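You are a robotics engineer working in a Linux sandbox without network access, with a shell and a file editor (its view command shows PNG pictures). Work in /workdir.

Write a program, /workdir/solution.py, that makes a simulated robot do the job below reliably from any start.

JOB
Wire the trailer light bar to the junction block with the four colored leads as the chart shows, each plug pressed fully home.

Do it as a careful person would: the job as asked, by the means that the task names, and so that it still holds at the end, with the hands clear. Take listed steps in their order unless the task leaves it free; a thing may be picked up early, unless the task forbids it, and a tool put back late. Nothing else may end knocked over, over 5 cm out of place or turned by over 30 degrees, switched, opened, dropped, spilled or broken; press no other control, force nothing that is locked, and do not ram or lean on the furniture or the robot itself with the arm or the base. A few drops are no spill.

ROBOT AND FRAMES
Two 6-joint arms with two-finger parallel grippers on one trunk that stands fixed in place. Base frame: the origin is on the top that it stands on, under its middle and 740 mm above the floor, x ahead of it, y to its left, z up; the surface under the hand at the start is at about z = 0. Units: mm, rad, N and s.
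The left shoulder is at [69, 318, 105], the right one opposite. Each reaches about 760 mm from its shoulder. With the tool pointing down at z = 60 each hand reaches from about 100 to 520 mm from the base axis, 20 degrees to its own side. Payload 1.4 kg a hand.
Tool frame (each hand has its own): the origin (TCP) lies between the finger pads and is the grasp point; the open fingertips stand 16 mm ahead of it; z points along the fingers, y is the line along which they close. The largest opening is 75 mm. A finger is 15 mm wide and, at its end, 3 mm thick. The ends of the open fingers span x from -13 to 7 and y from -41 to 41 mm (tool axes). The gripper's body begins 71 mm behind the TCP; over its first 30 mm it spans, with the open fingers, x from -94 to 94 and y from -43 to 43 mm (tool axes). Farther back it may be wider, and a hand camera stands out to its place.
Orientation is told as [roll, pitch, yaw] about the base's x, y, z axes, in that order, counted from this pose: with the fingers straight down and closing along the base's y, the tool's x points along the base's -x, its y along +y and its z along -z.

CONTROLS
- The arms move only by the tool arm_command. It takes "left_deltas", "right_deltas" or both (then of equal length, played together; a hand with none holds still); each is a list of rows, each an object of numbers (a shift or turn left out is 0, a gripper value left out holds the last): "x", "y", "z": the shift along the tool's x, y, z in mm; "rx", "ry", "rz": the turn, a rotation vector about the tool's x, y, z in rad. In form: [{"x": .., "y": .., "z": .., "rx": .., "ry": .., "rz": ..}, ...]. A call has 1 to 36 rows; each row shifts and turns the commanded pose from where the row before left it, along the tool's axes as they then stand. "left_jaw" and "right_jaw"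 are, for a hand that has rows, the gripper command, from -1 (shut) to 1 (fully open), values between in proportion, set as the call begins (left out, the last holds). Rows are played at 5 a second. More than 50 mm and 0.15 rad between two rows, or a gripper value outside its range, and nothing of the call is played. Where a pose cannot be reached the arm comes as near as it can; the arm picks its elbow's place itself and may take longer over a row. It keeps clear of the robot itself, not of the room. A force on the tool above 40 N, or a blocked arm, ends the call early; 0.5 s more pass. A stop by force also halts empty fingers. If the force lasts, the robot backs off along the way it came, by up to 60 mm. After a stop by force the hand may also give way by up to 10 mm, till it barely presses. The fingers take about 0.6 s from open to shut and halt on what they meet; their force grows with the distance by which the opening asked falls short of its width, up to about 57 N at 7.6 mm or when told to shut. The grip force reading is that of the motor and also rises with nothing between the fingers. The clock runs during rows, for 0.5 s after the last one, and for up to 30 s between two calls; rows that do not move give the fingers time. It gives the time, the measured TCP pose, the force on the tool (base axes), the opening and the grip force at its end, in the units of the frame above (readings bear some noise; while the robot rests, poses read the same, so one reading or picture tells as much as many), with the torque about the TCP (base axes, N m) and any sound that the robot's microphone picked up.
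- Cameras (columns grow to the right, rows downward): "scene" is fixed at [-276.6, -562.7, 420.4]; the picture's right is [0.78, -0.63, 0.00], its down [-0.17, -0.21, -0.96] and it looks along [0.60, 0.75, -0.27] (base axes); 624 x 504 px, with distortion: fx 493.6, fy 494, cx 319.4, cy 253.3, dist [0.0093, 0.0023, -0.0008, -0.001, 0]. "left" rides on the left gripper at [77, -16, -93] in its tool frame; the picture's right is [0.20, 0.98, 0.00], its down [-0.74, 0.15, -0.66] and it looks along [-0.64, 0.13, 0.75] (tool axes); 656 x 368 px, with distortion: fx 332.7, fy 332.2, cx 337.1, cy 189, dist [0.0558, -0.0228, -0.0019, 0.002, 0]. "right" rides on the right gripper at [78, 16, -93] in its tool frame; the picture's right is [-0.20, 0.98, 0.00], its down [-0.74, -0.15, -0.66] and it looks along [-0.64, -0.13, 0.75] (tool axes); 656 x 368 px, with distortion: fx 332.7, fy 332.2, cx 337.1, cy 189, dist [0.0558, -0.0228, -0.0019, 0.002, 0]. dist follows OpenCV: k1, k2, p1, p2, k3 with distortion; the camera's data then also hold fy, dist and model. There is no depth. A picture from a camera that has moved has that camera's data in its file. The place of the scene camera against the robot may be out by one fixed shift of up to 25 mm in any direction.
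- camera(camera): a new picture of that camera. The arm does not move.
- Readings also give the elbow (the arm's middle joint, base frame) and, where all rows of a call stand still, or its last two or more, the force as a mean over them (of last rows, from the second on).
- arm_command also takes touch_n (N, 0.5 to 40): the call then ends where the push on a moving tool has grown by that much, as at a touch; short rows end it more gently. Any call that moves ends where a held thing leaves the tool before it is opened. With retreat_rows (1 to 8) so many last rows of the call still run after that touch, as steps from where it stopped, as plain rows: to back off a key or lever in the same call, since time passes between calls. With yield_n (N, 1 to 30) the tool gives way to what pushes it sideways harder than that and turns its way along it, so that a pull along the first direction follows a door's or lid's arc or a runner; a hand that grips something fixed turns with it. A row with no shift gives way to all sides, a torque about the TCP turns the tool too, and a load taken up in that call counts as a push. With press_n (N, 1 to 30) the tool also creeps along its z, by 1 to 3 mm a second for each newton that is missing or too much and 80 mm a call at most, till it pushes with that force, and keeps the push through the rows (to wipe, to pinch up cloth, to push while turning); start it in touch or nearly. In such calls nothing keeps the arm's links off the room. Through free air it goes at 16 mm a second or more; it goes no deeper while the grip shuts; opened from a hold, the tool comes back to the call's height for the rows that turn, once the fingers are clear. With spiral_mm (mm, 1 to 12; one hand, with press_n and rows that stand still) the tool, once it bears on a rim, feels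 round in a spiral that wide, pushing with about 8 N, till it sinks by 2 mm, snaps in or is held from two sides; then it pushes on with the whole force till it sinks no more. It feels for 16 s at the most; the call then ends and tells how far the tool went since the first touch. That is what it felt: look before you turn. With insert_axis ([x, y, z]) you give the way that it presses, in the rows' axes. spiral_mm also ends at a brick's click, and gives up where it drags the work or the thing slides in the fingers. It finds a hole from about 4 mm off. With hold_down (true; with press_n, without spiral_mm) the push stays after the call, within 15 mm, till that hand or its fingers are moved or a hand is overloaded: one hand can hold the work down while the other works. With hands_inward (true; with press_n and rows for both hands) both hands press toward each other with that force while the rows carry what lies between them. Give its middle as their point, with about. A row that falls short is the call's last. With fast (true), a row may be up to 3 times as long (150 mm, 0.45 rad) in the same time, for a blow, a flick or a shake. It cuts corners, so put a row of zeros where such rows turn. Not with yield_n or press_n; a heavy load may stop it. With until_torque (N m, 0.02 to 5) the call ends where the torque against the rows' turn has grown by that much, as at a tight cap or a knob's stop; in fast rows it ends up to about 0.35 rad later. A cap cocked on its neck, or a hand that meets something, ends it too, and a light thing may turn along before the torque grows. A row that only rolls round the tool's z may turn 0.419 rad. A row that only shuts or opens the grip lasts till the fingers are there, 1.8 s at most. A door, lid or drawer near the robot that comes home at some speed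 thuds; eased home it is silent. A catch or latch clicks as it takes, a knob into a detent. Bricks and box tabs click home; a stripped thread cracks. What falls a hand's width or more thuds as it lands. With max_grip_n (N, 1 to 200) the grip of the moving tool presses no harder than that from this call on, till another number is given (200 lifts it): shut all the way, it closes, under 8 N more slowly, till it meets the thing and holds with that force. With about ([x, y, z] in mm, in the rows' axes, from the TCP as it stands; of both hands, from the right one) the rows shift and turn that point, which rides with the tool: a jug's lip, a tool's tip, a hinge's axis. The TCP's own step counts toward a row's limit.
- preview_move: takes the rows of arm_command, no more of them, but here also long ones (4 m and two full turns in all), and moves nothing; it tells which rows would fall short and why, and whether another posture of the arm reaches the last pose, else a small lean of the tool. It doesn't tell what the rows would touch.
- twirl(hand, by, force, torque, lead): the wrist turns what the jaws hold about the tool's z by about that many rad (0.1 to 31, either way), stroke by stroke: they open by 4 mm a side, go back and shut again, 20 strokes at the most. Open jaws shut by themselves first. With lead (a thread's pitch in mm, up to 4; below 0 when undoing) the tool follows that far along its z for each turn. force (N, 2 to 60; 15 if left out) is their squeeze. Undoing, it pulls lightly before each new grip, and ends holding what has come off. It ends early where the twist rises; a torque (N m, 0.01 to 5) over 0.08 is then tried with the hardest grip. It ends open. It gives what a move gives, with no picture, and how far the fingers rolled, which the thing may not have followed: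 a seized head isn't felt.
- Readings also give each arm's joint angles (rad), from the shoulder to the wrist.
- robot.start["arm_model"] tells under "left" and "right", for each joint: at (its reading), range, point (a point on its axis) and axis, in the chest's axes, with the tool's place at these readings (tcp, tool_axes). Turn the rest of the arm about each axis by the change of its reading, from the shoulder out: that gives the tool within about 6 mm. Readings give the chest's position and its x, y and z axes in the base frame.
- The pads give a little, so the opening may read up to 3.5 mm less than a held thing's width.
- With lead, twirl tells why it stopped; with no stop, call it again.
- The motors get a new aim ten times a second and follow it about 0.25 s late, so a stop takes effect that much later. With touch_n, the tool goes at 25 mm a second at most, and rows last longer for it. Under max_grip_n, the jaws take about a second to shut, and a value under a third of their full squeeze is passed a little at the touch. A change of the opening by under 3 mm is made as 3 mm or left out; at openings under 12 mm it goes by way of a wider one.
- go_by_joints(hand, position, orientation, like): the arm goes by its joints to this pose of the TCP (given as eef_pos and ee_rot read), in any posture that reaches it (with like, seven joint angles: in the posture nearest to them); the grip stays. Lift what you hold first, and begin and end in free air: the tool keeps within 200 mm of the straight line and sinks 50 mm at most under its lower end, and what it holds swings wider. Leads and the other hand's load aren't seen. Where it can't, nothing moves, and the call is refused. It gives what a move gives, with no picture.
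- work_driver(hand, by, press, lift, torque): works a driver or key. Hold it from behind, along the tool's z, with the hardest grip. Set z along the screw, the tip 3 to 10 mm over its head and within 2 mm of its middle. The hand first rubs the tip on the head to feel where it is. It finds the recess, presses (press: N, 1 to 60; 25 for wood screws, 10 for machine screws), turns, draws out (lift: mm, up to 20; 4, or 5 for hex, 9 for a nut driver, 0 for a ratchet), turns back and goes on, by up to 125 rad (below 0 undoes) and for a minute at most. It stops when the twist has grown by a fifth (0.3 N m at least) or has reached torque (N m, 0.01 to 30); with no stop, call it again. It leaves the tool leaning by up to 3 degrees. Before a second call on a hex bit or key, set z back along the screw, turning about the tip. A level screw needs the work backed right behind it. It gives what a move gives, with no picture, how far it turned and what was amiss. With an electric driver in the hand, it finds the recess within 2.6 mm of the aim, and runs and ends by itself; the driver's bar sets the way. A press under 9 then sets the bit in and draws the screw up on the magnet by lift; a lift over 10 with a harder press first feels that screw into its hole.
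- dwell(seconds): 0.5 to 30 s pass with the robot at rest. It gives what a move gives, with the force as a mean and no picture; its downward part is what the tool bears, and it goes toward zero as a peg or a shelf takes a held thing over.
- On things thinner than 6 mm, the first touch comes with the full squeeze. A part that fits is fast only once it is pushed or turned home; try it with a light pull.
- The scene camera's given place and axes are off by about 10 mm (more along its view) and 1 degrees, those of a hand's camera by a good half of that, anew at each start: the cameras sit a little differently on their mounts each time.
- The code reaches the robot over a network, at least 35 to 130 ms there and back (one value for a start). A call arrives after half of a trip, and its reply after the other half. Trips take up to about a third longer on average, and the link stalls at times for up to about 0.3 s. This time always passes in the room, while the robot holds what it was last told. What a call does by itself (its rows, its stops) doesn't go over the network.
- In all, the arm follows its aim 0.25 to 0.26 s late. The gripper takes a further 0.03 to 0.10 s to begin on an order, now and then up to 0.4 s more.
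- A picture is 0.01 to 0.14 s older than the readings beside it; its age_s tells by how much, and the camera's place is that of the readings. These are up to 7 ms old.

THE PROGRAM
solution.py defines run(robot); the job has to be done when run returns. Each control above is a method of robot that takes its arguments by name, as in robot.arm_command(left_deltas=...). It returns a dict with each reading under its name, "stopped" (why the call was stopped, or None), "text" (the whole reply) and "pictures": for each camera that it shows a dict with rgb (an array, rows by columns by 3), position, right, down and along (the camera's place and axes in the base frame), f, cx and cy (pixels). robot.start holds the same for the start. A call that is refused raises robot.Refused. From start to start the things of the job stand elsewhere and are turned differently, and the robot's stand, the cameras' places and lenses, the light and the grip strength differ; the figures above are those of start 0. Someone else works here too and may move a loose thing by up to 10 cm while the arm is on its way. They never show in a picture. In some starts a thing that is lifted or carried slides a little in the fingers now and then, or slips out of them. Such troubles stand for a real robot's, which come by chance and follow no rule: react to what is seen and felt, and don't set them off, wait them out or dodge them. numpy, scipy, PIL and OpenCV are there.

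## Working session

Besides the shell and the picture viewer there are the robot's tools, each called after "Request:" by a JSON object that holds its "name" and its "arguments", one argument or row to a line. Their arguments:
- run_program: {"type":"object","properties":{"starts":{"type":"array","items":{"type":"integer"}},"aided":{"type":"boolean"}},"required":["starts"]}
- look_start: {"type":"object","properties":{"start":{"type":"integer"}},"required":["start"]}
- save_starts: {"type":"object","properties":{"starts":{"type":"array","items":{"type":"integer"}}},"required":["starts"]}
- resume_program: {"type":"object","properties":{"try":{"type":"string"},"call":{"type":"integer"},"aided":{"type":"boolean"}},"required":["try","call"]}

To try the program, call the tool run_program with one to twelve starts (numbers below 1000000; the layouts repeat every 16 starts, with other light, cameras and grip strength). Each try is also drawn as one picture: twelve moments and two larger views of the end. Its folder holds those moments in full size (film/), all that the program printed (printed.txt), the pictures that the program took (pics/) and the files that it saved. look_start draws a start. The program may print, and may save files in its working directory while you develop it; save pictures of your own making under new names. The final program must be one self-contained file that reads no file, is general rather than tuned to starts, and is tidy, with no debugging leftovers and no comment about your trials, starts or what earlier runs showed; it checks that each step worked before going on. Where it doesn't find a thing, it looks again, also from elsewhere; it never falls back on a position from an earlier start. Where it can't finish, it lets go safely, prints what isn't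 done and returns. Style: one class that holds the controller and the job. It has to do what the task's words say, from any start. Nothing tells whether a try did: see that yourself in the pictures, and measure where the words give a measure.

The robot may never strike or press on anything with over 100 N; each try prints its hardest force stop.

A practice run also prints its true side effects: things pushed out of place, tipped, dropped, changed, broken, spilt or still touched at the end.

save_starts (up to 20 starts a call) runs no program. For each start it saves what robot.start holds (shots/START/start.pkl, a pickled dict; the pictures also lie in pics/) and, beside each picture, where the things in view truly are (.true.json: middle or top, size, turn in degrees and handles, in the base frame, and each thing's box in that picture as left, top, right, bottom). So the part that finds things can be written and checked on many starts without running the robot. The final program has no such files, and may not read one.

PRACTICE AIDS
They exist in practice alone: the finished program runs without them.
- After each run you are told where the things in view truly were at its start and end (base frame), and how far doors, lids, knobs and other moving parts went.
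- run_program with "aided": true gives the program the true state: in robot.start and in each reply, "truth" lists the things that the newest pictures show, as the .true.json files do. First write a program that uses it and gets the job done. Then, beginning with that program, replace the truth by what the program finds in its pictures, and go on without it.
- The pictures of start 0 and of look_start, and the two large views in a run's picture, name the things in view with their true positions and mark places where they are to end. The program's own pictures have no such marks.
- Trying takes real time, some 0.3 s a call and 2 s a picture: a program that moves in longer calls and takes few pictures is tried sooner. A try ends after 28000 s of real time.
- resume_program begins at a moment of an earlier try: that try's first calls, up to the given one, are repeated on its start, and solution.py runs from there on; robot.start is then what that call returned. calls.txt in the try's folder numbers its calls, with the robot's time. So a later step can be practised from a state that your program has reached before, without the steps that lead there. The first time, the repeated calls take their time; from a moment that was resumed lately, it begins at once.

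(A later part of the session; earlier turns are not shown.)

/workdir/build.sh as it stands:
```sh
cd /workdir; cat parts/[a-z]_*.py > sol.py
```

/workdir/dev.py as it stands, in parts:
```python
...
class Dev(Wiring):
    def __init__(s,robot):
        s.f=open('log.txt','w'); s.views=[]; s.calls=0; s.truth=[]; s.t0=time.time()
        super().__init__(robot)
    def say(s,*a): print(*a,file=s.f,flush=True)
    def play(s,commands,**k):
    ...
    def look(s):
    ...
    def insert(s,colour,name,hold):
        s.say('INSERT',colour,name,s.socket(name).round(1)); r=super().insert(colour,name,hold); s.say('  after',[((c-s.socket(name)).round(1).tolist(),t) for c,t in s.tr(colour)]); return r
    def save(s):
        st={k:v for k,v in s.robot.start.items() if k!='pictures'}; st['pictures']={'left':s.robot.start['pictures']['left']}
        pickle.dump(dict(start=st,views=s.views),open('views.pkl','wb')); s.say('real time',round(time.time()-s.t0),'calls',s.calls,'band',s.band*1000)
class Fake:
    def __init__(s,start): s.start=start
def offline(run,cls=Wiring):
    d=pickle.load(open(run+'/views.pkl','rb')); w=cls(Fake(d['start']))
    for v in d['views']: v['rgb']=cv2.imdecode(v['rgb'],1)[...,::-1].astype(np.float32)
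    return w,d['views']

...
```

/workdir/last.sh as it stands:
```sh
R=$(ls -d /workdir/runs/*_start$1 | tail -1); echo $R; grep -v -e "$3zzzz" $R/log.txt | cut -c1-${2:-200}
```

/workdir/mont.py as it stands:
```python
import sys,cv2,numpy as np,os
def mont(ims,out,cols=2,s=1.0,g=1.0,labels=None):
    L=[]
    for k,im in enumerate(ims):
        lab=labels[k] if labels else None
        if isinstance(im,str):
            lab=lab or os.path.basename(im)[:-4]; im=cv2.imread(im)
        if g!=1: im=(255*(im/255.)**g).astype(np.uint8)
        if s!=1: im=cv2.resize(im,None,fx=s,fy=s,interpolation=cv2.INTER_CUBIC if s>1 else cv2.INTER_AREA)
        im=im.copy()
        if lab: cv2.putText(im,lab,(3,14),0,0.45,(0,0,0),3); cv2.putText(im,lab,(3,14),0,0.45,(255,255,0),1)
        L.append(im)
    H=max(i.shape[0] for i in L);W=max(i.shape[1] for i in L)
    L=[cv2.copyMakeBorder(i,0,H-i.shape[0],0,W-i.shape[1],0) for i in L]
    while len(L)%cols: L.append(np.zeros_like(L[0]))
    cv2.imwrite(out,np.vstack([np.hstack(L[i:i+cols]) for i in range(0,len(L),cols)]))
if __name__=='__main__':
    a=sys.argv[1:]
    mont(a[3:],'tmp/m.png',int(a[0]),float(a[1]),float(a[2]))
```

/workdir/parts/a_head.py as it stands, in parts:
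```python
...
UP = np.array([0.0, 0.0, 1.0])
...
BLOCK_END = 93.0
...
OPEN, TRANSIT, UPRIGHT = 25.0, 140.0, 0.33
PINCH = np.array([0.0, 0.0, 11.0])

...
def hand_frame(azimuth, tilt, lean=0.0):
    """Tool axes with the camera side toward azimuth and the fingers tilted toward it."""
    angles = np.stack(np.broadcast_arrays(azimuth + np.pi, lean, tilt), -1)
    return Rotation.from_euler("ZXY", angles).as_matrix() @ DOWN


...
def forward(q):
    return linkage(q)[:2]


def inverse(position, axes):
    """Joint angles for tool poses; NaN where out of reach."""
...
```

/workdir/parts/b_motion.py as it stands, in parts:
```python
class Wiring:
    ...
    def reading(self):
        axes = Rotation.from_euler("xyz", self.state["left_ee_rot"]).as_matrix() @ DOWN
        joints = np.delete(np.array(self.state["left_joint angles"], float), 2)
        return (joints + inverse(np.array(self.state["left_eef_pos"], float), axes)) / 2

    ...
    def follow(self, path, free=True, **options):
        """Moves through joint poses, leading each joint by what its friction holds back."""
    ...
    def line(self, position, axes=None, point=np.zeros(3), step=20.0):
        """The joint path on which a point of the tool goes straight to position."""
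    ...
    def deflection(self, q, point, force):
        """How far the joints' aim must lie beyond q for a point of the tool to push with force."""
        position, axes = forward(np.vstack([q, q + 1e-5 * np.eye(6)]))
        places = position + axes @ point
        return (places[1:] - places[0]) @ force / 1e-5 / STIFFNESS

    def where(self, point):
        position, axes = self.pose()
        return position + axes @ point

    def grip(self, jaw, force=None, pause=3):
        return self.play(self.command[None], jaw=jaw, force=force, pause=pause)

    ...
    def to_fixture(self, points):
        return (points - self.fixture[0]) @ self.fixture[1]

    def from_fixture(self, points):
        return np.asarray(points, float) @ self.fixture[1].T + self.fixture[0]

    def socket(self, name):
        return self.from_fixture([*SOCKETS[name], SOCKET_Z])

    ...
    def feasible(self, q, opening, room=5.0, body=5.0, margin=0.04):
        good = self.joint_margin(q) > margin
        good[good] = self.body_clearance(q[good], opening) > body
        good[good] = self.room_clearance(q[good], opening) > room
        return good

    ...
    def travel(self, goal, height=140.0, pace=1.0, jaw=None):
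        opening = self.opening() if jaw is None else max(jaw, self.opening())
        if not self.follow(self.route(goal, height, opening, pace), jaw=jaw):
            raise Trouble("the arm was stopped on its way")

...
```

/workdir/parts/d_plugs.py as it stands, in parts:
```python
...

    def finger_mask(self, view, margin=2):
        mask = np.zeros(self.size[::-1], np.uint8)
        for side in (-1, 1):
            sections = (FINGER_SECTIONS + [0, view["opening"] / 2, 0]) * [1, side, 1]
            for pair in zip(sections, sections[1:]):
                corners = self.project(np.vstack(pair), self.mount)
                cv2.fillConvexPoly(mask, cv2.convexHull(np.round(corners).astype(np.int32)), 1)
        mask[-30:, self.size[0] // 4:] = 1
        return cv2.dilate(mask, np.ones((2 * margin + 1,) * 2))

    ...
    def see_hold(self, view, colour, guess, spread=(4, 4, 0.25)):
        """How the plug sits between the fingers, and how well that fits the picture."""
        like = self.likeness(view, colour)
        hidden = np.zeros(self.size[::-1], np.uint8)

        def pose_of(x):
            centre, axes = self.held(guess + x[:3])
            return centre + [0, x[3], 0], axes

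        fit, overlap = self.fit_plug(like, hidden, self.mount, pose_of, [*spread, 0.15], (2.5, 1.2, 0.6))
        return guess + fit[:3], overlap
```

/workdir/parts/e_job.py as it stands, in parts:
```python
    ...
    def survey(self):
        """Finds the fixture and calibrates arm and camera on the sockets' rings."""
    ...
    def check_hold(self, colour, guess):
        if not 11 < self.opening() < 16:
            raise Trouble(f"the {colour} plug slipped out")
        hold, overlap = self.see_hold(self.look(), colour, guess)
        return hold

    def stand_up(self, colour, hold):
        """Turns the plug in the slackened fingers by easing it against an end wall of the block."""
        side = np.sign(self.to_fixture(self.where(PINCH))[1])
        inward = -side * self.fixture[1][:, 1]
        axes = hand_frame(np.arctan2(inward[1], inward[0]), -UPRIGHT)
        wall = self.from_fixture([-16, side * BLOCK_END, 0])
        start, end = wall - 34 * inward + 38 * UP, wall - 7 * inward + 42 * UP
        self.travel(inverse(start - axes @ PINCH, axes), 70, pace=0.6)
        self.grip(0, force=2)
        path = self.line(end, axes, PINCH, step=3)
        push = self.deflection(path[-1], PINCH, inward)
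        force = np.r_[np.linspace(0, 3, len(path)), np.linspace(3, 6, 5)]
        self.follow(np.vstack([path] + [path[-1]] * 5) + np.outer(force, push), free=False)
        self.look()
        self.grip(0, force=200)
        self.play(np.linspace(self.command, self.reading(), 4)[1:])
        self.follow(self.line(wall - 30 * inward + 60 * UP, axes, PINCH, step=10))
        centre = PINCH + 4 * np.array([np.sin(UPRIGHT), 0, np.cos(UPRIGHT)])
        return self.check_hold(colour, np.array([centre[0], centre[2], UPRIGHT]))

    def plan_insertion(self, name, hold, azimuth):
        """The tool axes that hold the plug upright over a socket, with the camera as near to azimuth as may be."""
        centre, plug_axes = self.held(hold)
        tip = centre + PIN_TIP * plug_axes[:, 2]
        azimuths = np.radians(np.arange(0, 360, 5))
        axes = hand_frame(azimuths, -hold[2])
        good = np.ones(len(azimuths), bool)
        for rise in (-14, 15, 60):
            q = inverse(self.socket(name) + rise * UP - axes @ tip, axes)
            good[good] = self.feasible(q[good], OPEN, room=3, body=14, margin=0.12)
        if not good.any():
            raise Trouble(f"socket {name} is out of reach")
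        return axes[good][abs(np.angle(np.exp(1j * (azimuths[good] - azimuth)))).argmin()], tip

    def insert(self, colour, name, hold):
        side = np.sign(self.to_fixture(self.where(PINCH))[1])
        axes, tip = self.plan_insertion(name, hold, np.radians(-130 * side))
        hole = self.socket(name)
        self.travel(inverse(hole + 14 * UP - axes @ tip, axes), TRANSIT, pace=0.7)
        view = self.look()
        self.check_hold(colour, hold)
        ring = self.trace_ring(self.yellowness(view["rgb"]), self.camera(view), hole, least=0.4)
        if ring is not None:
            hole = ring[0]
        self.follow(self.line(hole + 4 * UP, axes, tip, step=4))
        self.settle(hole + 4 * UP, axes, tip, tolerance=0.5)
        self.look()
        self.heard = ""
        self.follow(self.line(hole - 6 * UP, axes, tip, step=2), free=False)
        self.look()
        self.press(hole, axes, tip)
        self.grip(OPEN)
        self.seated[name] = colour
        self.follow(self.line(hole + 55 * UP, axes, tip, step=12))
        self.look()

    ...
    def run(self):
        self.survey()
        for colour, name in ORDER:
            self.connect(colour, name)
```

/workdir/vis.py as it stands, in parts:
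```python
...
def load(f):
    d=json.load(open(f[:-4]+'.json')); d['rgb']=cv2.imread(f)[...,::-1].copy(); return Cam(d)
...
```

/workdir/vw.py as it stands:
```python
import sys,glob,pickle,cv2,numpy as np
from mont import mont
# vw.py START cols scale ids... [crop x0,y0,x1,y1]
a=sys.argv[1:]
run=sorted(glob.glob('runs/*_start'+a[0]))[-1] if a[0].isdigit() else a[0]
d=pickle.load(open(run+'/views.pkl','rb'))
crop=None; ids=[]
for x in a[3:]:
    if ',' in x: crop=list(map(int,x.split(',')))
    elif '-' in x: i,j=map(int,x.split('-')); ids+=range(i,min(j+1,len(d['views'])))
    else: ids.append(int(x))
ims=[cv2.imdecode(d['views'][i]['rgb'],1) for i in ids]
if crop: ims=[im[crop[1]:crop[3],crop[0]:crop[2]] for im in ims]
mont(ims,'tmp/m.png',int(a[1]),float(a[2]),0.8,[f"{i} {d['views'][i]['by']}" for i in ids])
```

View /workdir/tmp/m.png

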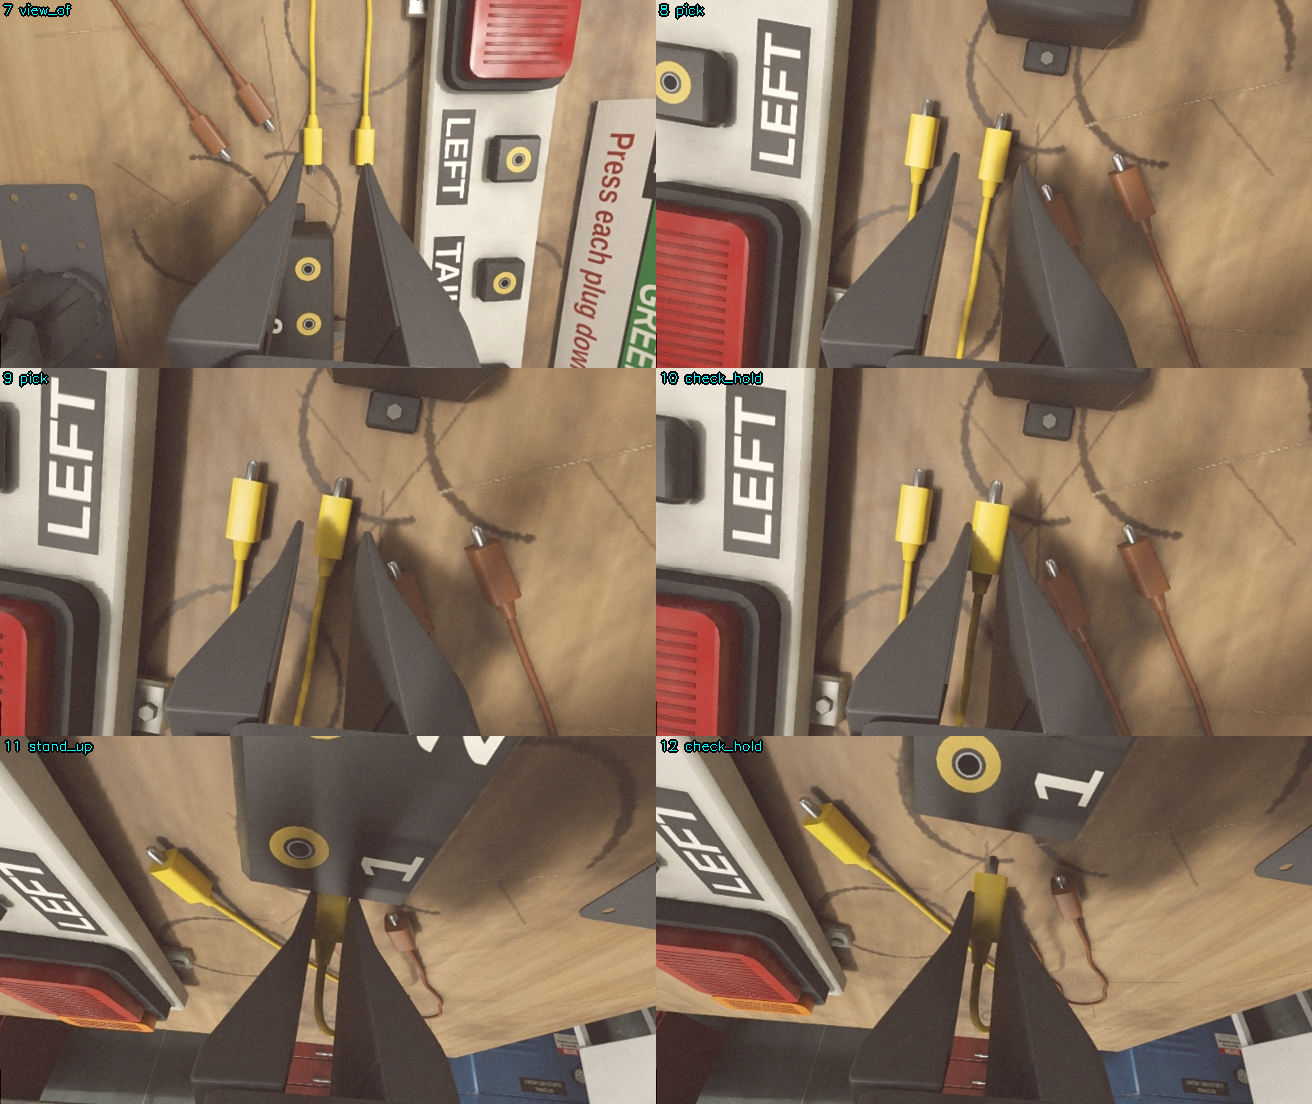

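```bash
cd /workdir; python - <<'E'
from dev import *
w,V=offline('runs/014_start17')
for i in (9,10,11,12):
    v=V[i]; w.offset=v['offset']; w.mount=v['mount']; w.fixture=v['fixture']
    p,R=forward(v['q']+v['offset']); sh=w.fixture[0]-[259.5,270,0]
    print(i,p.round(1),R[:,2].round(3),'fix',w.fixture[0].round(1))
    for t in v['truth']:
        if 'yellow' in t['name'] and 'plug' in t['name']: print('   ',{k:t[k] for k in t if k not in('box',)}, (R.T@(np.array(t['centre'])+sh-p)).round(1))
print([t['name'] for t in V[10]['truth']])
print([t for t in V[11]['truth'] if 'block' in t['name']])
E
python vw.py 17 3 3 10-12 260,90,410,300
```

```text
9 [286.9 441.6  39.7] [ 0.125 -0.526 -0.841] fix [285.  271.   -1.4]
    {'name': 'yellow bullet plug', 'centre': [264.0, 429.0, 7.0], 'size': [14.0, 14.0, 48.0], 'yaw': 126.0, 'tilt': 90, 'foot_top_z': [0.0, 14.0]} [-8.1  2.5 35.1]
    {'name': 'yellow bullet plug', 'centre': [306.0, 429.0, 7.0], 'size': [14.0, 14.0, 48.0], 'yaw': 152.0, 'tilt': 90, 'foot_top_z': [0.0, 14.0]} [-11.6 -39.   40.4]
10 [289.7 440.7  52.4] [ 0.111 -0.531 -0.84 ] fix [285.  271.   -1.4]
    {'name': 'yellow bullet plug', 'centre': [265.0, 431.0, 41.0], 'size': [14.0, 14.0, 48.0], 'yaw': 157.0, 'tilt': 90, 'foot_top_z': [34.0, 49.0]} [ 0.6  0.8 15.5]
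    {'name': 'yellow bullet plug', 'centre': [306.0, 429.0, 7.0], 'size': [14.0, 14.0, 48.0], 'yaw': 2.0, 'tilt': 90, 'foot_top_z': [0.0, 14.0]} [-19.4 -34.9  49.6]
11 [267.1 367.6  50.1] [-0.004  0.325 -0.946] fix [285.  271.   -1.4]
    {'name': 'yellow bullet plug', 'centre': [241.0, 378.0, 36.0], 'size': [14.0, 14.0, 48.0], 'yaw': -90.0, 'tilt': 27, 'foot_top_z': [12.0, 60.0]} [-5.7  0.6 18.4]
    {'name': 'yellow bullet plug', 'centre': [317.0, 415.0, 7.0], 'size': [14.0, 14.0, 48.0], 'yaw': 27.0, 'tilt': 90, 'foot_top_z': [0.0, 14.0]} [-31.7 -75.4  57.6]
12 [268.1 389.1  66.7] [-0.008  0.317 -0.948] fix [285.  271.   -1.4]
    {'name': 'yellow bullet plug', 'centre': [242.0, 396.0, 52.0], 'size': [14.0, 14.0, 48.0], 'yaw': -90.0, 'tilt': 28, 'foot_top_z': [28.0, 76.0]} [-2.4  0.4 17.8]
    {'name': 'yellow bullet plug', 'centre': [318.0, 416.0, 8.0], 'size': [14.0, 14.0, 48.0], 'yaw': 31.0, 'tilt': 90, 'foot_top_z': [-1.0, 16.0]} [ -8.  -75.9  65.2]
['white lamp lead', 'white bullet plug', 'white bullet plug', 'brown lamp lead', 'brown bullet plug', 'brown bullet plug', 'yellow lamp lead', 'yellow bullet plug', 'yellow bullet plug', 'green lamp lead', 'light bar chart']
[]
```

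View /workdir/tmp/m.png

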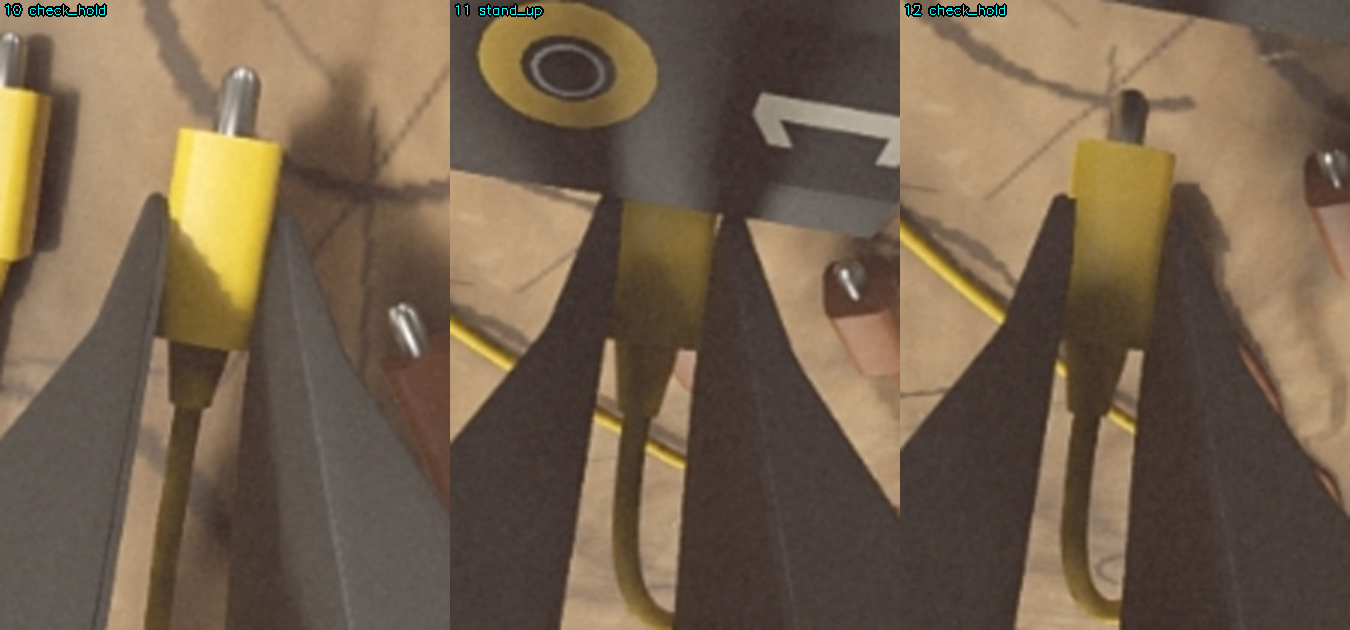

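```bash
cd /workdir; cat runs/014_start17/calls.txt | cut -c1-110 | tail -16; cat solution.py; ls runs/014_start17 runs/014_start17/pics | head -30
```

```text
19 42.5 s camera
20 44.2 s arm_command
21 44.3 s camera
22 45.5 s arm_command
23 47.1 s arm_command
24 49.6 s arm_command
25 51.0 s arm_command
26 51.1 s camera
27 55.8 s arm_command
28 57.1 s arm_command
29 60.7 s arm_command
30 60.8 s camera
31 62.1 s arm_command
32 63.3 s arm_command
33 64.5 s arm_command
34 64.5 s camera
import sys; sys.path.insert(0,'/workdir')
from dev import *
def run(robot): main(robot)
runs/014_start17:
calls.txt
film
film.png
log.txt
pics
printed.txt
solution.py
views.pkl

runs/014_start17/pics:
000_left.json
000_left.png
000_right.json
000_right.png
000_scene.json
000_scene.png
003_left.json
003_left.png
005_left.json
005_left.png
008_left.json
008_left.png
010_left.json
010_left.png
013_left.json
013_left.png
015_left.json
015_left.png
018_left.json
```

```bash
cd /workdir; python - <<'E'
import re
p='parts/e_job.py'; s=open(p).read()
a=s.index('    def stand_up'); b=s.index('    def plan_insertion')
s=s[:a]+'''    def stand_up(self, colour, hold):
        """Turns the plug in the slackened fingers by easing its pin against an end wall of the block."""
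        side = np.sign(self.to_fixture(self.where(PINCH))[1])
        inward = -side * self.fixture[1][:, 1]
        azimuth = np.arctan2(inward[1], inward[0])
        tilt = np.clip(0.7 - hold[2], -0.5, 0)
        wall = self.from_fixture([-31, side * BLOCK_END, 0])
        axes = hand_frame(azimuth, tilt)
        self.travel(inverse(wall - 26 * inward + 27 * UP - axes @ NAIL, axes), 70, pace=0.6)
        self.follow(self.line(wall - 15 * inward + 27 * UP, axes, NAIL, step=4))
        self.grip(0, force=SLACK, pause=5)
        self.look()
        axes = hand_frame(azimuth, END_TILT)
        path = self.line(wall + 32 * UP, axes, NAIL, step=5)
        push = self.deflection(path[-1], NAIL, inward)
        force = np.r_[np.linspace(0, 3, len(path)), np.linspace(3, PUSH, 5)]
        self.follow(np.vstack([path] + [path[-1]] * 5) + np.outer(force, push), free=False)
        self.look()
        self.grip(0, force=200)
        self.play(np.linspace(self.command, self.reading(), 4)[1:])
        self.follow(self.line(wall - 20 * inward + 60 * UP, axes, NAIL, step=10))
        return self.check_hold(colour, np.array([-4, 17, 0.4]))

'''+s[b:]
s=s.replace('''        for rise in (-14, 15, 60):
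            q = inverse(self.socket(name) + rise * UP - axes @ tip, axes)
            good[good] = self.feasible(q[good], OPEN, room=3, body=14, margin=0.12)''','''        for rise, margin in ((-12, 0.12), (15, 0.08), (35, 0.03)):
            q = inverse(self.socket(name) + rise * UP - axes @ tip, axes)
            good[good] = self.feasible(q[good], OPEN, room=3, body=14, margin=margin)''')
s=s.replace("self.follow(self.line(hole + 55 * UP, axes, tip, step=12))","self.follow(self.line(hole + 35 * UP, axes, tip, step=12))")
s=s.replace('''            self.connect(colour, name)
''','''            try:
                if name not in self.seated:
                    self.connect(colour, name)
            except Trouble as trouble:
                print(trouble)
                self.grip(OPEN)
''').replace('''        self.survey()
        for colour''','''        self.survey()
        self.work()

    def work(self):
        for colour''')
open(p,'w').write(s)
p='parts/a_head.py'; s=open(p).read()
s=s.replace("PINCH = np.array([0.0, 0.0, 11.0])","PINCH, NAIL = np.array([0.0, 0.0, 11.0]), np.array([6.0, 0.0, 16.0])\nSLACK, PUSH, END_TILT = 2, 5, 0.0")
open(p,'w').write(s)
p='parts/d_plugs.py'; s=open(p).read()
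s=s.replace("def finger_mask(self, view, margin=2):","def finger_mask(self, view, margin=2, sides=(-1, 1)):").replace("        for side in (-1, 1):\n            sections","        for side in sides:\n            sections")
s=s.replace("hidden = np.zeros(self.size[::-1], np.uint8)\n\n        def pose_of","hidden = self.finger_mask(view, 1, [-1])\n\n        def pose_of")
open(p,'w').write(s)
p='dev.py'; s=open(p).read()
s=s.replace('''        super().__init__(robot)
''','''        s.snaps=[]; s.n=0
        class P:
            start=robot.start; Refused=robot.Refused
            def __getattr__(_,k):
                def f(**a):
                    s.n+=1; return getattr(robot,k)(**a)
                return f
        super().__init__(P())
    def snap(s,name,*args):
        s.snaps.append(dict(n=s.n,name=name,args=args,state=pickle.dumps({k:v for k,v in s.__dict__.items() if k not in('robot','f','views','snaps','state','t0','truth')})))
        s.say('SNAP',len(s.snaps)-1,'call',s.n,name,[a for a in args if isinstance(a,str)])
    def stand_up(s,*a): s.snap('stand_up',*a); return super().stand_up(*a)
    def connect(s,*a): s.snap('connect',*a); return super().connect(*a)
''')
s=s.replace("s.say('INSERT',colour","s.snap('insert',colour,name,hold); s.say('INSERT',colour")
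s=s.replace("pickle.dump(dict(start=st,views=s.views)","pickle.dump(dict(start=st,views=s.views,snaps=s.snaps)")
s+='''
def resume(robot,run,k,then,cls=Dev):
    d=pickle.load(open('/workdir/runs/'+run+'/views.pkl','rb')); sn=d['snaps'][k]
    now=robot.start
    class R:
        start=d['start']; Refused=robot.Refused
        def __getattr__(_,k): return getattr(robot,k)
    w=cls(R()); w.__dict__.update(pickle.loads(sn['state'])); w.state=now
    try: then(w,*sn['args'])
    except Exception: w.say(traceback.format_exc())
    w.save()
'''
open(p,'w').write(s)
E
sh build.sh; python -c "import dev"
```

```text
(no output)
```

Request:
{"name": "run_program", "arguments": {
  "starts": [17],
  "aided": true
}}

```text
start 17: the program ran to its end; ended at 390 s after 254 calls; force stops 1, the hardest at 41 N; side effects: none; picture: runs/015_start17/film.png
truly, at the start (base frame, mm): white lamp lead middle [191.0, -41.0, 4.0]; white bullet plug middle [145.0, 84.0, 7.0], turned 14.0 degrees; white bullet plug middle [187.0, 91.0, 7.0], turned 18.0 degrees; brown lamp lead middle [132.0, 559.0, 3.0]; brown bullet plug middle [186.0, 438.0, 7.0], turned -176.0 degrees; brown bullet plug middle [221.0, 461.0, 7.0], turned 75.0 degrees; yellow lamp lead middle [287.0, 560.0, 3.0]; yellow bullet plug middle [264.0, 429.0, 7.0], turned 126.0 degrees; yellow bullet plug middle [306.0, 429.0, 7.0], turned 152.0 degrees; green lamp lead middle [258.0, -29.0, 3.0]
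truly, at the end (base frame, mm): white lamp lead middle [316.0, 132.0, 22.0]; white bullet plug middle [127.0, 104.0, 7.0], turned 104.0 degrees; white bullet plug middle [425.0, 286.0, 38.0], turned -51.0 degrees; brown lamp lead middle [421.0, 314.0, 40.0]; brown bullet plug middle [301.0, 360.0, 13.0], turned -158.0 degrees; yellow lamp lead middle [366.0, 514.0, 69.0]; yellow bullet plug middle [416.0, 420.0, 54.0], turned -129.0 degrees; yellow bullet plug middle [341.0, 405.0, 9.0], turned 0.0 degrees; green lamp lead middle [406.0, 193.0, 106.0]; green bullet plug middle [259.0, 201.0, 56.0], turned -49.0 degrees; green bullet plug middle [416.0, 120.0, 54.0], turned -50.0 degrees
the yellow plug was missed
the brown plug was missed
the white plug is not where it was
```

```bash
cd /workdir; sh last.sh 17 190 | grep -v -e LOOK -e 'travel<view_of' | sed 's/np.float64//g' | head -60
```

```text
/workdir/runs/015_start17
SNAP 0 call 14 connect ['yellow', 'LEFT']
  find yellow [((0.91), [290.0, 432.0, 6.0], 269)] truth [([289.0, 430.0, 6.0], 90), ([331.0, 430.0, 6.0], 90)]
PICK yellow [290. 432.   6.] 269 cost 0.3 angle 58
   . 26 travel<pick t 43.4 p [288.  442.7  68.9] lag [  2.  11.   9. -13.  -1.  15.] F [0.5, 1.1, 1.8] o 24.8 0.1 
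  find yellow [((0.9), [289.0, 432.0, 6.0], 269), ((0.79), [332.0, 430.0, 5.0], 271)] truth [([289.0, 430.0, 6.0], 90), ([331.0, 430.0, 6.0], 90)]
   . 2 pick<pick t 45.4 p [286.9 441.6  39.4] lag [10. 12.  5. -7.  8. 12.] F [-0.1, 1.2, 0.8] o 24.8 0.0 
  find yellow [((0.9), [290.0, 430.0, 6.0], 268), ((0.72), [332.0, 430.0, 5.0], 272)] truth [([289.0, 430.0, 6.0], 90), ([331.0, 430.0, 6.0], 90)]
   . 1 pick<pick t 47.3 p [288.1 440.9  33.9] lag [ 8. 10.  7. -7.  6. -2.] F [-1.1, -0.3, 1.3] o 24.8 0.1 
   . 4 pick<pick t 48.6 p [288.3 439.4  18.5] lag [  6.  19.  10. -17. -10.   4.] F [-0.9, 1.6, 4.8] o 24.8 0.3 
   . 1 grip<pick t 51.0 p [287.6 438.9  18. ] lag [  8.  12.  12. -23.  -8.   4.] F [-0.5, -0.1, 3.0] o 14.5 9.4 
   . 4 pick<pick t 52.4 p [288.4 439.4  52. ] lag [  5. -15.  -8.   7.  -6.  -2.] F [-0.6, 0.5, -1.5] o 14.5 8.5 
  HOLD yellow [-1.1 16.5] 85.1 overlap 0.84 tilt est 116.5 truth (array([ 0.4,  0.6, 15. ]), 90)
SNAP 1 call 26 stand_up ['yellow']
   . 25 travel<stand_up t 58.1 p [255.1 386.9  41.6] lag [ 4.  9.  6. -5. 11.  9.] F [0.8, 0.0, 0.8] o 14.5 8.3 
   . 3 stand_up<stand_up t 59.3 p [253.9 377.8  43.4] lag [ 11. -10.  -4.   2.   9.  10.] F [-0.9, 0.0, -1.5] o 14.5 8.0 
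   . 1 grip<stand_up t 61.1 p [254.2 378.1  43.5] lag [ 11. -11.  -4.   3.   7.  10.] F [-0.2, 0.2, -0.6] o 14.5 6.3 
   . 26 stand_up<stand_up t 67.0 p [252.4 370.7  45.4] lag [ 17.   9.  18.  68. -98.  -5.] F [-0.5, 3.9, 1.6] o 13.8 2.2 
   . 1 grip<stand_up t 68.4 p [252.8 370.7  45.4] lag [ 17.   9.  18.  70. -96.  -4.] F [-1.2, 5.7, 1.8] o 13.1 58.6 
   . 3 stand_up<stand_up t 69.6 p [252.7 373.2  45.1] lag [  2.  -1.   1.   3. -11.  -1.] F [0.1, 0.6, -0.2] o 13.1 59.1 
   . 4 stand_up<stand_up t 71.0 p [253.5 391.8  73.5] lag [  1.   5.  -9.   7. -10.  -8.] F [-1.7, -1.2, -1.0] o 13.1 58.5 
  HOLD yellow [-4.9 18. ] 30.0 overlap 0.89 tilt est 30.1 truth (array([-5.4, -0. , 18.9]), 29)
SNAP 2 call 36 insert ['yellow', 'LEFT']
INSERT yellow LEFT [443.8 420.1  38.5]
   . 21 travel<insert t 75.9 p [434.4 410.   91.3] lag [  5.  13.  12. -14.   5.  -4.] F [0.8, 1.2, 2.5] o 13.1 58.7 
  HOLD yellow [-8.9 25.4] 47.7 overlap 0.65 tilt est 17.7 truth (array([-4.4,  1.7, 18.5]), 1)
   . 3 insert<insert t 77.4 p [433.9 411.6  79.8] lag [ -3.  14.   6. -12.  -6.   6.] F [-0.3, 0.0, 1.4] o 13.1 58.9 
   . 1 settle<insert t 78.1 p [434.9 411.7  79.9] lag [  3.  11. -10.  -8.   1.  -5.] F [-1.8, 0.0, -0.7] o 13.1 59.3 
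   . 1 settle<insert t 78.9 p [435.1 411.4  77.9] lag [ -4.   8. -12.  -0.  -6.   4.] F [-4.1, -1.8, -1.5] o 13.1 59.2 
   . 1 settle<insert t 79.7 p [435.4 410.8  78.2] lag [  3. -11. -15.   2.   7.  -7.] F [0.0, 0.4, -1.2] o 13.1 59.3 
   . 1 settle<insert t 80.5 p [436.1 412.1  81.4] lag [ -2. -11.  -8.   2.  -4.  -1.] F [-1.4, -1.3, -1.4] o 13.1 58.9 
   . 6 insert<insert t 82.3 p [435.3 411.4  74.6] lag [  3.  13.  25. -32.   2.  -1.] F [0.4, -1.8, 6.3] o 13.1 58.9 
   . 4 press<insert t 83.8 p [434.2 410.1  70.9] lag [ -2.  47.  44.  38. -23.   1.] F [-1.8, -1.8, 10.2] o 13.1 59.1 
   . 4 press<insert t 85.2 p [432.2 409.4  64.5] lag [ -0.  76.  64. 106. -45.   0.] F [0.6, -1.0, 17.7] o 13.1 59.1 ['heard: snap']
   . 5 press<insert t 86.8 p [434.4 411.9  65.7] lag [ 2.  2. -2. 14. -8.  2.] F [-1.5, -0.3, 0.4] o 13.1 58.6 
   . 1 grip<insert t 88.3 p [432.8 411.2  65.3] lag [ 1.  2. -2.  6. -6.  0.] F [-1.3, -0.1, -0.5] o 25.1 0.1 
   . 4 insert<insert t 89.7 p [435.6 411.5 108.2] lag [  0. -17.  -8.   7.   0.   1.] F [-0.6, -0.2, -1.6] o 25.1 0.0 
  after [([-2.4, 1.0, 14.0], 1), ([-84.4, -6.0, -31.0], 86)]
SNAP 3 call 53 connect ['yellow', '3']
  find yellow [((0.89), [360.0, 414.0, 6.0], 262)] truth [([441.0, 421.0, 53.0], 1), ([359.0, 414.0, 8.0], 86)]
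PICK yellow [360. 414.   6.] 262 cost 1.24 angle 58
   . 10 travel<pick t 97.7 p [354.5 423.8  68.1] lag [ 5. 15.  4. -2. -8. -4.] F [-0.1, 0.2, 0.5] o 25.1 0.2 
  find yellow [((0.89), [360.0, 414.0, 6.0], 261)] truth [([441.0, 421.0, 53.0], 1), ([359.0, 414.0, 8.0], 86)]
   . 3 pick<pick t 99.2 p [356.3 421.6  38.9] lag [  1.   7.  12. -10.   5.   8.] F [0.9, 1.0, 0.8] o 25.1 0.1 
  find yellow [((0.86), [359.0, 413.0, 6.0], 262)] truth [([441.0, 421.0, 53.0], 1), ([359.0, 414.0, 8.0], 86)]
   . 3 pick<pick t 100.8 p [354.2 423.5  34.9] lag [-4. 16.  6. -2. -8. -6.] F [-0.1, -0.7, 0.5] o 25.1 0.0 
   . 4 pick<pick t 102.2 p [354.8 422.9  26.9] lag [ -0.  34.  16. -31.   7.  11.] F [-1.4, 0.2, 6.0] o 24.8 0.1 
   . 1 grip<pick t 105.3 p [354.  418.5  28.4] lag [  2.  29.  10. -43.  33.   9.] F [-1.9, 0.5, 5.5] o 0.0 20.3 
   . 1 grip<work t 106.9 p [348.1 418.8  24.7] lag [  8.  21.   8. -61.  10.  -0.] F [-2.1, 1.9, 5.9] o 24.8 0.0 
SNAP 4 call 63 connect ['brown', '2']
  find brown [((0.88), [213.0, 441.0, 6.0], 303), ((0.75), [247.0, 465.0, 6.0], 303)] truth [([211.0, 439.0, 6.0], 90), ([246.0, 462.0, 6.0], 90)]
PICK brown [213. 441.   6.] 303 cost 0.0 angle 58
   . 9 travel<pick t 114.0 p [205.1 449.6  65.2] lag [ 11.   5.  11. -10.   6.  14.] F [-1.9, -0.3, 0.0] o 25.1 0.0 
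  find brown [((0.85), [211.0, 441.0, 6.0], 303), ((0.69), [246.0, 464.0, 5.0], 304)] truth [([211.0, 439.0, 6.0], 90), ([246.0, 462.0, 6.0], 90)]
   . 2 pick<pick t 116.4 p [205.  448.7  38.3] lag [  7.  12.   7. -10.   4.  11.] F [-0.4, -0.3, 1.1] o 25.1 0.0 
  find brown [((0.87), [211.0, 441.0, 6.0], 302), ((0.69), [246.0, 464.0, 5.0], 304)] truth [([211.0, 439.0, 6.0], 90), ([246.0, 462.0, 6.0], 90)]
   . 1 pick<pick t 118.9 p [204.1 448.4  32.1] lag [ 10.   9.   6. -11.   2.   3.] F [-0.4, -0.6, 1.7] o 25.1 0.0 
   . 1 settle<pick t 119.7 p [205.7 450.   32.5] lag [  7. -11.  -7.  -7.  -8.  10.] F [-0.8, -0.4, -0.6] o 25.1 0.1 
   . 4 pick<pick t 121.1 p [205.8 449.6  16.5] lag [  9.  13.  14. -20.  -4.  11.] F [-2.0, 3.1, 5.3] o 25.1 0.2 
   . 1 grip<pick t 123.7 p [207.  449.4  16.7] lag [  6.  12.  14. -20.  -1.   6.] F [-1.8, 2.2, 4.0] o 13.6 16.1 
```

View /workdir/runs/015_start17/film.png

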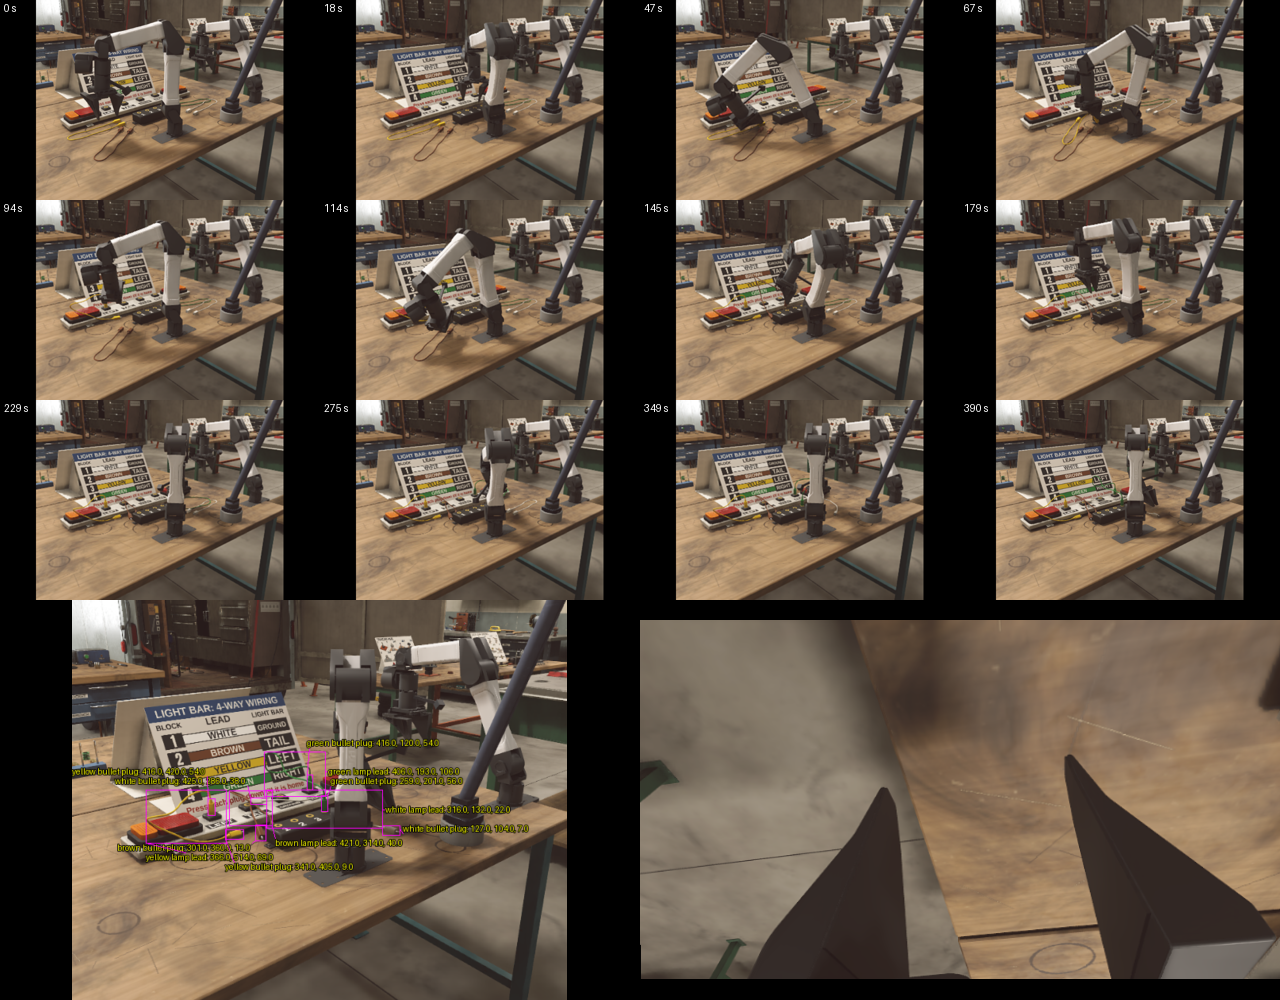

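```bash
cd /workdir; sh last.sh 17 170 | sed 's/np.float64//g' | awk '/SNAP 4/{f=1} f' | grep -v -e 'travel<' -e settle -e 'pick<pick' -e 'stand_up<' -e 'grip<stand' -e 'find ' | sed 's/lag \[[^]]*\]//' | awk '/LOOK/{printf "%s ", $2; next} {print}'
```

```text
SNAP 4 call 63 connect ['brown', '2']
22 PICK brown [213. 441.   6.] 303 cost 0.0 angle 58
23 24    . 1 grip<pick t 123.7 p [207.  449.4  16.7]  F [-1.8, 2.2, 4.0] o 13.6 16.1 
25   HOLD brown [ 4.7 10.7] 54.7 overlap 0.86 tilt est 86.0 truth (array([ 3.3,  1.6, 15.6]), 89)
SNAP 5 call 75 stand_up ['brown']
26 27 28   HOLD brown [-1.7 13.1] 27.8 overlap 0.85 tilt est 28.2 truth (array([-4.3,  0.7, 18.5]), 24)
SNAP 6 call 85 insert ['brown', '2']
INSERT brown 2 [285.1 294.1  38.5]
29 30   HOLD brown [-3.  13.6] 20.7 overlap 0.74 tilt est 7.1 truth (array([-3.6,  0.8, 18.3]), 4)
   . 3 insert<insert t 147.0 p [279.7 289.3  76.2]  F [0.1, -3.0, 6.1] o 13.1 58.4 
31    . 6 insert<insert t 152.0 p [281.2 288.9  76.2]  F [-2.0, -0.9, 11.0] o 13.1 59.0 
32    . 4 press<insert t 153.6 p [280.2 289.   74.2]  F [-1.5, -1.8, 18.9] o 13.1 59.2 
   . 4 press<insert t 155.0 p [278.  289.3  72.6]  F [-3.7, -0.5, 26.0] o 13.1 59.1 
   . 4 press<insert t 156.4 p [277.6 290.   72.5]  F [-0.5, -1.4, 34.3] o 13.1 59.4 
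   . 4 press<insert t 158.0 p [281.  291.6  75.8]  F [-1.5, 0.5, 4.2] o 13.1 59.0 ['stops so far: 1, the hardest at 41 N', 'stopped in row 4 (left 
   . 5 press<insert t 159.6 p [281.  291.5  75.9]  F [-1.4, 0.3, 1.3] o 13.1 58.9 ['stops so far: 1, the hardest at 41 N']
   . 1 grip<insert t 160.9 p [279.7 290.8  75. ]  F [-1.6, 0.4, 0.4] o 25.1 0.0 ['stops so far: 1, the hardest at 41 N']
   . 3 insert<insert t 162.1 p [276.2 289.2 101.3]  F [-0.7, 0.0, -1.3] o 25.1 0.0 ['stops so far: 1, the hardest at 41 N']
33   after [([42.4, 30.0, -29.0], 71), ([39.4, 58.0, -29.0], 70)]
SNAP 7 call 104 connect ['brown', 'TAIL']
34 35 36 PICK brown [328. 324.   6.] 146 cost 0.7 angle 79
37 38    . 1 grip<pick t 194.0 p [333.2 322.9  18.5]  F [1.2, 0.1, 5.4] o 16.6 14.6 ['stops so far: 1, the hardest at 41 N']
   . 1 grip<work t 195.6 p [332.6 322.9  17.4]  F [1.7, -0.9, 3.4] o 24.6 0.1 ['stops so far: 1, the hardest at 41 N']
SNAP 8 call 123 connect ['green', 'RIGHT']
39 PICK green [337.  90.   6.] 74 cost 0.3 angle 58
40 41    . 1 grip<pick t 213.5 p [331.9  81.8  20. ]  F [0.1, -0.5, 3.7] o 14.5 10.3 ['stops so far: 1, the hardest at 41 N']
42   HOLD green [ 0.8 16.9] 93.7 overlap 0.92 tilt est 124.9 truth (array([ 2.4, -0.7, 18.9]), 90)
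SNAP 9 call 134 stand_up ['green']
43 44 45   HOLD green [-7.  24.1] 25.3 overlap 0.82 tilt est 25.7 truth (array([-4. , -0.8, 21.9]), 28)
SNAP 10 call 144 insert ['green', 'RIGHT']
INSERT green RIGHT [442.  120.1  38.5]
46 47   HOLD green [-9.7 30. ] 61.1 overlap 0.69 tilt est 35.5 truth (array([-3.5, -1. , 20.4]), 3)
   . 4 insert<insert t 239.5 p [432.8 129.1  84.8]  F [-0.9, 0.3, 0.7] o 13.1 58.9 ['stops so far: 1, the hardest at 41 N']
48    . 6 insert<insert t 244.5 p [433.  128.6  78.1]  F [1.3, 1.9, 2.6] o 13.1 58.8 ['stops so far: 1, the hardest at 41 N']
49    . 4 press<insert t 245.9 p [433.2 130.4  75.1]  F [1.5, -1.0, 10.8] o 13.1 58.8 ['stops so far: 1, the hardest at 41 N']
   . 4 press<insert t 247.3 p [431.7 132.3  73.5]  F [-0.4, 0.7, 15.5] o 13.1 59.2 ['stops so far: 1, the hardest at 41 N']
   . 4 press<insert t 248.9 p [429.1 133.8  65.5]  F [2.6, -0.8, 18.7] o 13.1 59.0 ['heard: snap', 'stops so far: 1, the hardest at 41 
   . 5 press<insert t 250.5 p [433.2 129.2  69.8]  F [-1.4, 0.7, -1.7] o 13.1 58.7 ['stops so far: 1, the hardest at 41 N']
   . 1 grip<insert t 251.9 p [430.4 131.   68.8]  F [-0.9, 1.6, -0.1] o 25.1 0.1 ['stops so far: 1, the hardest at 41 N']
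   . 4 insert<insert t 253.3 p [433.1 130.2 113.7]  F [-1.3, -0.8, -0.8] o 25.1 0.1 ['stops so far: 1, the hardest at 41 N']
50   after [([-0.6, 1.0, 14.0], 0)]
SNAP 11 call 162 connect ['green', '4']
51 PICK green [317. 154.   6.] 119 cost 0.7 angle 79
52 53    . 1 grip<pick t 269.3 p [319.  145.9  16.6]  F [1.3, -1.8, 5.6] o 15.4 10.7 ['stops so far: 1, the hardest at 41 N']
54   HOLD green [ 4.8 12.8] 106.2 overlap 0.89 tilt est 117.8 truth (array([ 6.4, -0.3, 12.4]), 91)
SNAP 12 call 174 stand_up ['green']
55 56 57   HOLD green [-6.9 25.3] 30.5 overlap 0.83 tilt est 30.8 truth (array([-4.7, -0.2, 23.7]), 30)
SNAP 13 call 184 insert ['green', '4']
INSERT green 4 [284.5 202.1  38.5]
58 59   HOLD green [-8.2 30. ] 66.4 overlap 0.4 tilt est 36.0 truth (array([-4.7, -0.5, 22. ]), 1)
   . 2 insert<insert t 293.5 p [273.  213.8  83.1]  F [0.3, 1.3, 0.6] o 13.1 58.5 ['stops so far: 1, the hardest at 41 N']
60    . 5 insert<insert t 298.2 p [274.1 214.   76.4]  F [-0.7, 0.1, 5.2] o 13.1 58.8 ['stops so far: 1, the hardest at 41 N']
61    . 4 press<insert t 299.8 p [273.8 215.4  73.4]  F [0.3, 1.4, 10.4] o 13.1 58.8 ['stops so far: 1, the hardest at 41 N']
   . 4 press<insert t 300.9 p [273.1 216.2  68.8]  F [0.9, -0.5, 10.2] o 13.1 59.2 ["left hand out of reach, approached as far as the arm can: row 
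   . 4 press<insert t 301.7 p [273.1 216.2  68.8]  F [0.9, 0.1, 10.4] o 13.1 59.2 ["left hand out of reach, approached as far as the arm can: row 1
   . 4 press<insert t 302.5 p [273.1 216.2  68.8]  F [1.6, 0.1, 10.8] o 13.1 58.8 ["left hand out of reach, approached as far as the arm can: row 1
   . 5 press<insert t 304.2 p [272.8 216.2  68.4]  F [2.0, -0.8, 10.7] o 13.1 59.0 ['heard: snap', 'stops so far: 1, the hardest at 41 N']
   . 1 grip<insert t 305.8 p [258.9 221.1  57. ]  F [0.1, 0.0, 7.7] o 25.1 0.0 ['stops so far: 1, the hardest at 41 N']
   . 6 insert<insert t 306.5 p [258.9 221.1  57. ]  F [-1.3, -0.5, 6.7] o 25.1 0.1 ["left hand out of reach, approached as far as the arm can: row 
62   after [([-1.1, -0.0, 16.0], 1)]
SNAP 14 call 203 connect ['white', 'GROUND']
63 PICK white [214.  87.   6.] 101 cost 0.7 angle 79
64 65    . 1 grip<pick t 331.2 p [211.   84.7  18.1]  F [-0.6, -1.3, 7.1] o 13.6 14.8 ['stops so far: 1, the hardest at 41 N']
66   HOLD white [ 2.4 12.8] 85.1 overlap 0.79 tilt est 97.6 truth (array([ 2.9, -0.9, 13.9]), 91)
SNAP 15 call 217 stand_up ['white']
67 68 69   HOLD white [-10.  25.] 11.3 overlap 0.77 tilt est 12.2 truth (array([-5.8,  0.5, 16.5]), 32)
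SNAP 16 call 227 insert ['white', 'GROUND']
INSERT white GROUND [442.6 220.1  38.5]
70 71   HOLD white [-13.6  31.6] 47.1 overlap 0.67 tilt est 35.9 truth (array([-5.7, -1.5, 15.9]), 20)
   . 4 insert<insert t 356.6 p [429.6 232.8  88.9]  F [-0.4, 0.5, 1.7] o 13.1 59.2 ['stops so far: 1, the hardest at 41 N']
72    . 5 insert<insert t 361.5 p [433.5 231.8  78.1]  F [1.0, -0.6, 1.5] o 13.1 58.8 ['stops so far: 1, the hardest at 41 N']
73    . 4 press<insert t 362.9 p [432.4 232.5  75.5]  F [1.4, -0.9, 10.1] o 13.1 59.1 ['stops so far: 1, the hardest at 41 N']
   . 4 press<insert t 364.4 p [431.8 232.7  75.2]  F [0.5, -0.6, 17.5] o 13.1 59.1 ['stops so far: 1, the hardest at 41 N']
   . 4 press<insert t 365.7 p [429.4 233.3  73. ]  F [0.7, -0.5, 25.8] o 13.1 58.3 ['stops so far: 1, the hardest at 41 N']
   . 4 press<insert t 367.1 p [428.8 233.8  70.2]  F [1.5, -0.4, 30.6] o 13.1 59.0 ['stops so far: 1, the hardest at 41 N']
   . 5 press<insert t 368.7 p [432.7 232.1  75.6]  F [-0.1, -0.6, 2.0] o 13.1 58.9 ['stops so far: 1, the hardest at 41 N']
   . 1 grip<insert t 370.2 p [432.3 232.4  75.2]  F [-0.4, -0.5, 1.2] o 25.1 0.1 ['stops so far: 1, the hardest at 41 N']
   . 4 insert<insert t 371.6 p [429.6 233.7 114.9]  F [-3.1, 1.6, -2.1] o 25.1 0.0 ['stops so far: 1, the hardest at 41 N']
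74   after [([-290.2, -115.0, -33.0], 90), ([8.8, 67.0, -1.0], 82)]
SNAP 17 call 246 connect ['white', '1']
75 76 PICK white [153. 101.   6.] 188 cost 0.0 angle 58
77    . 1 grip<work t 389.8 p [165.8 101.1  65.8]  F [-1.2, -0.3, -0.6] o 25.1 0.2 ['stops so far: 1, the hardest at 41 N']
real time 570 calls 173 band [ 7.388  7.912  9.574 15.154 11.993  6.971]
```

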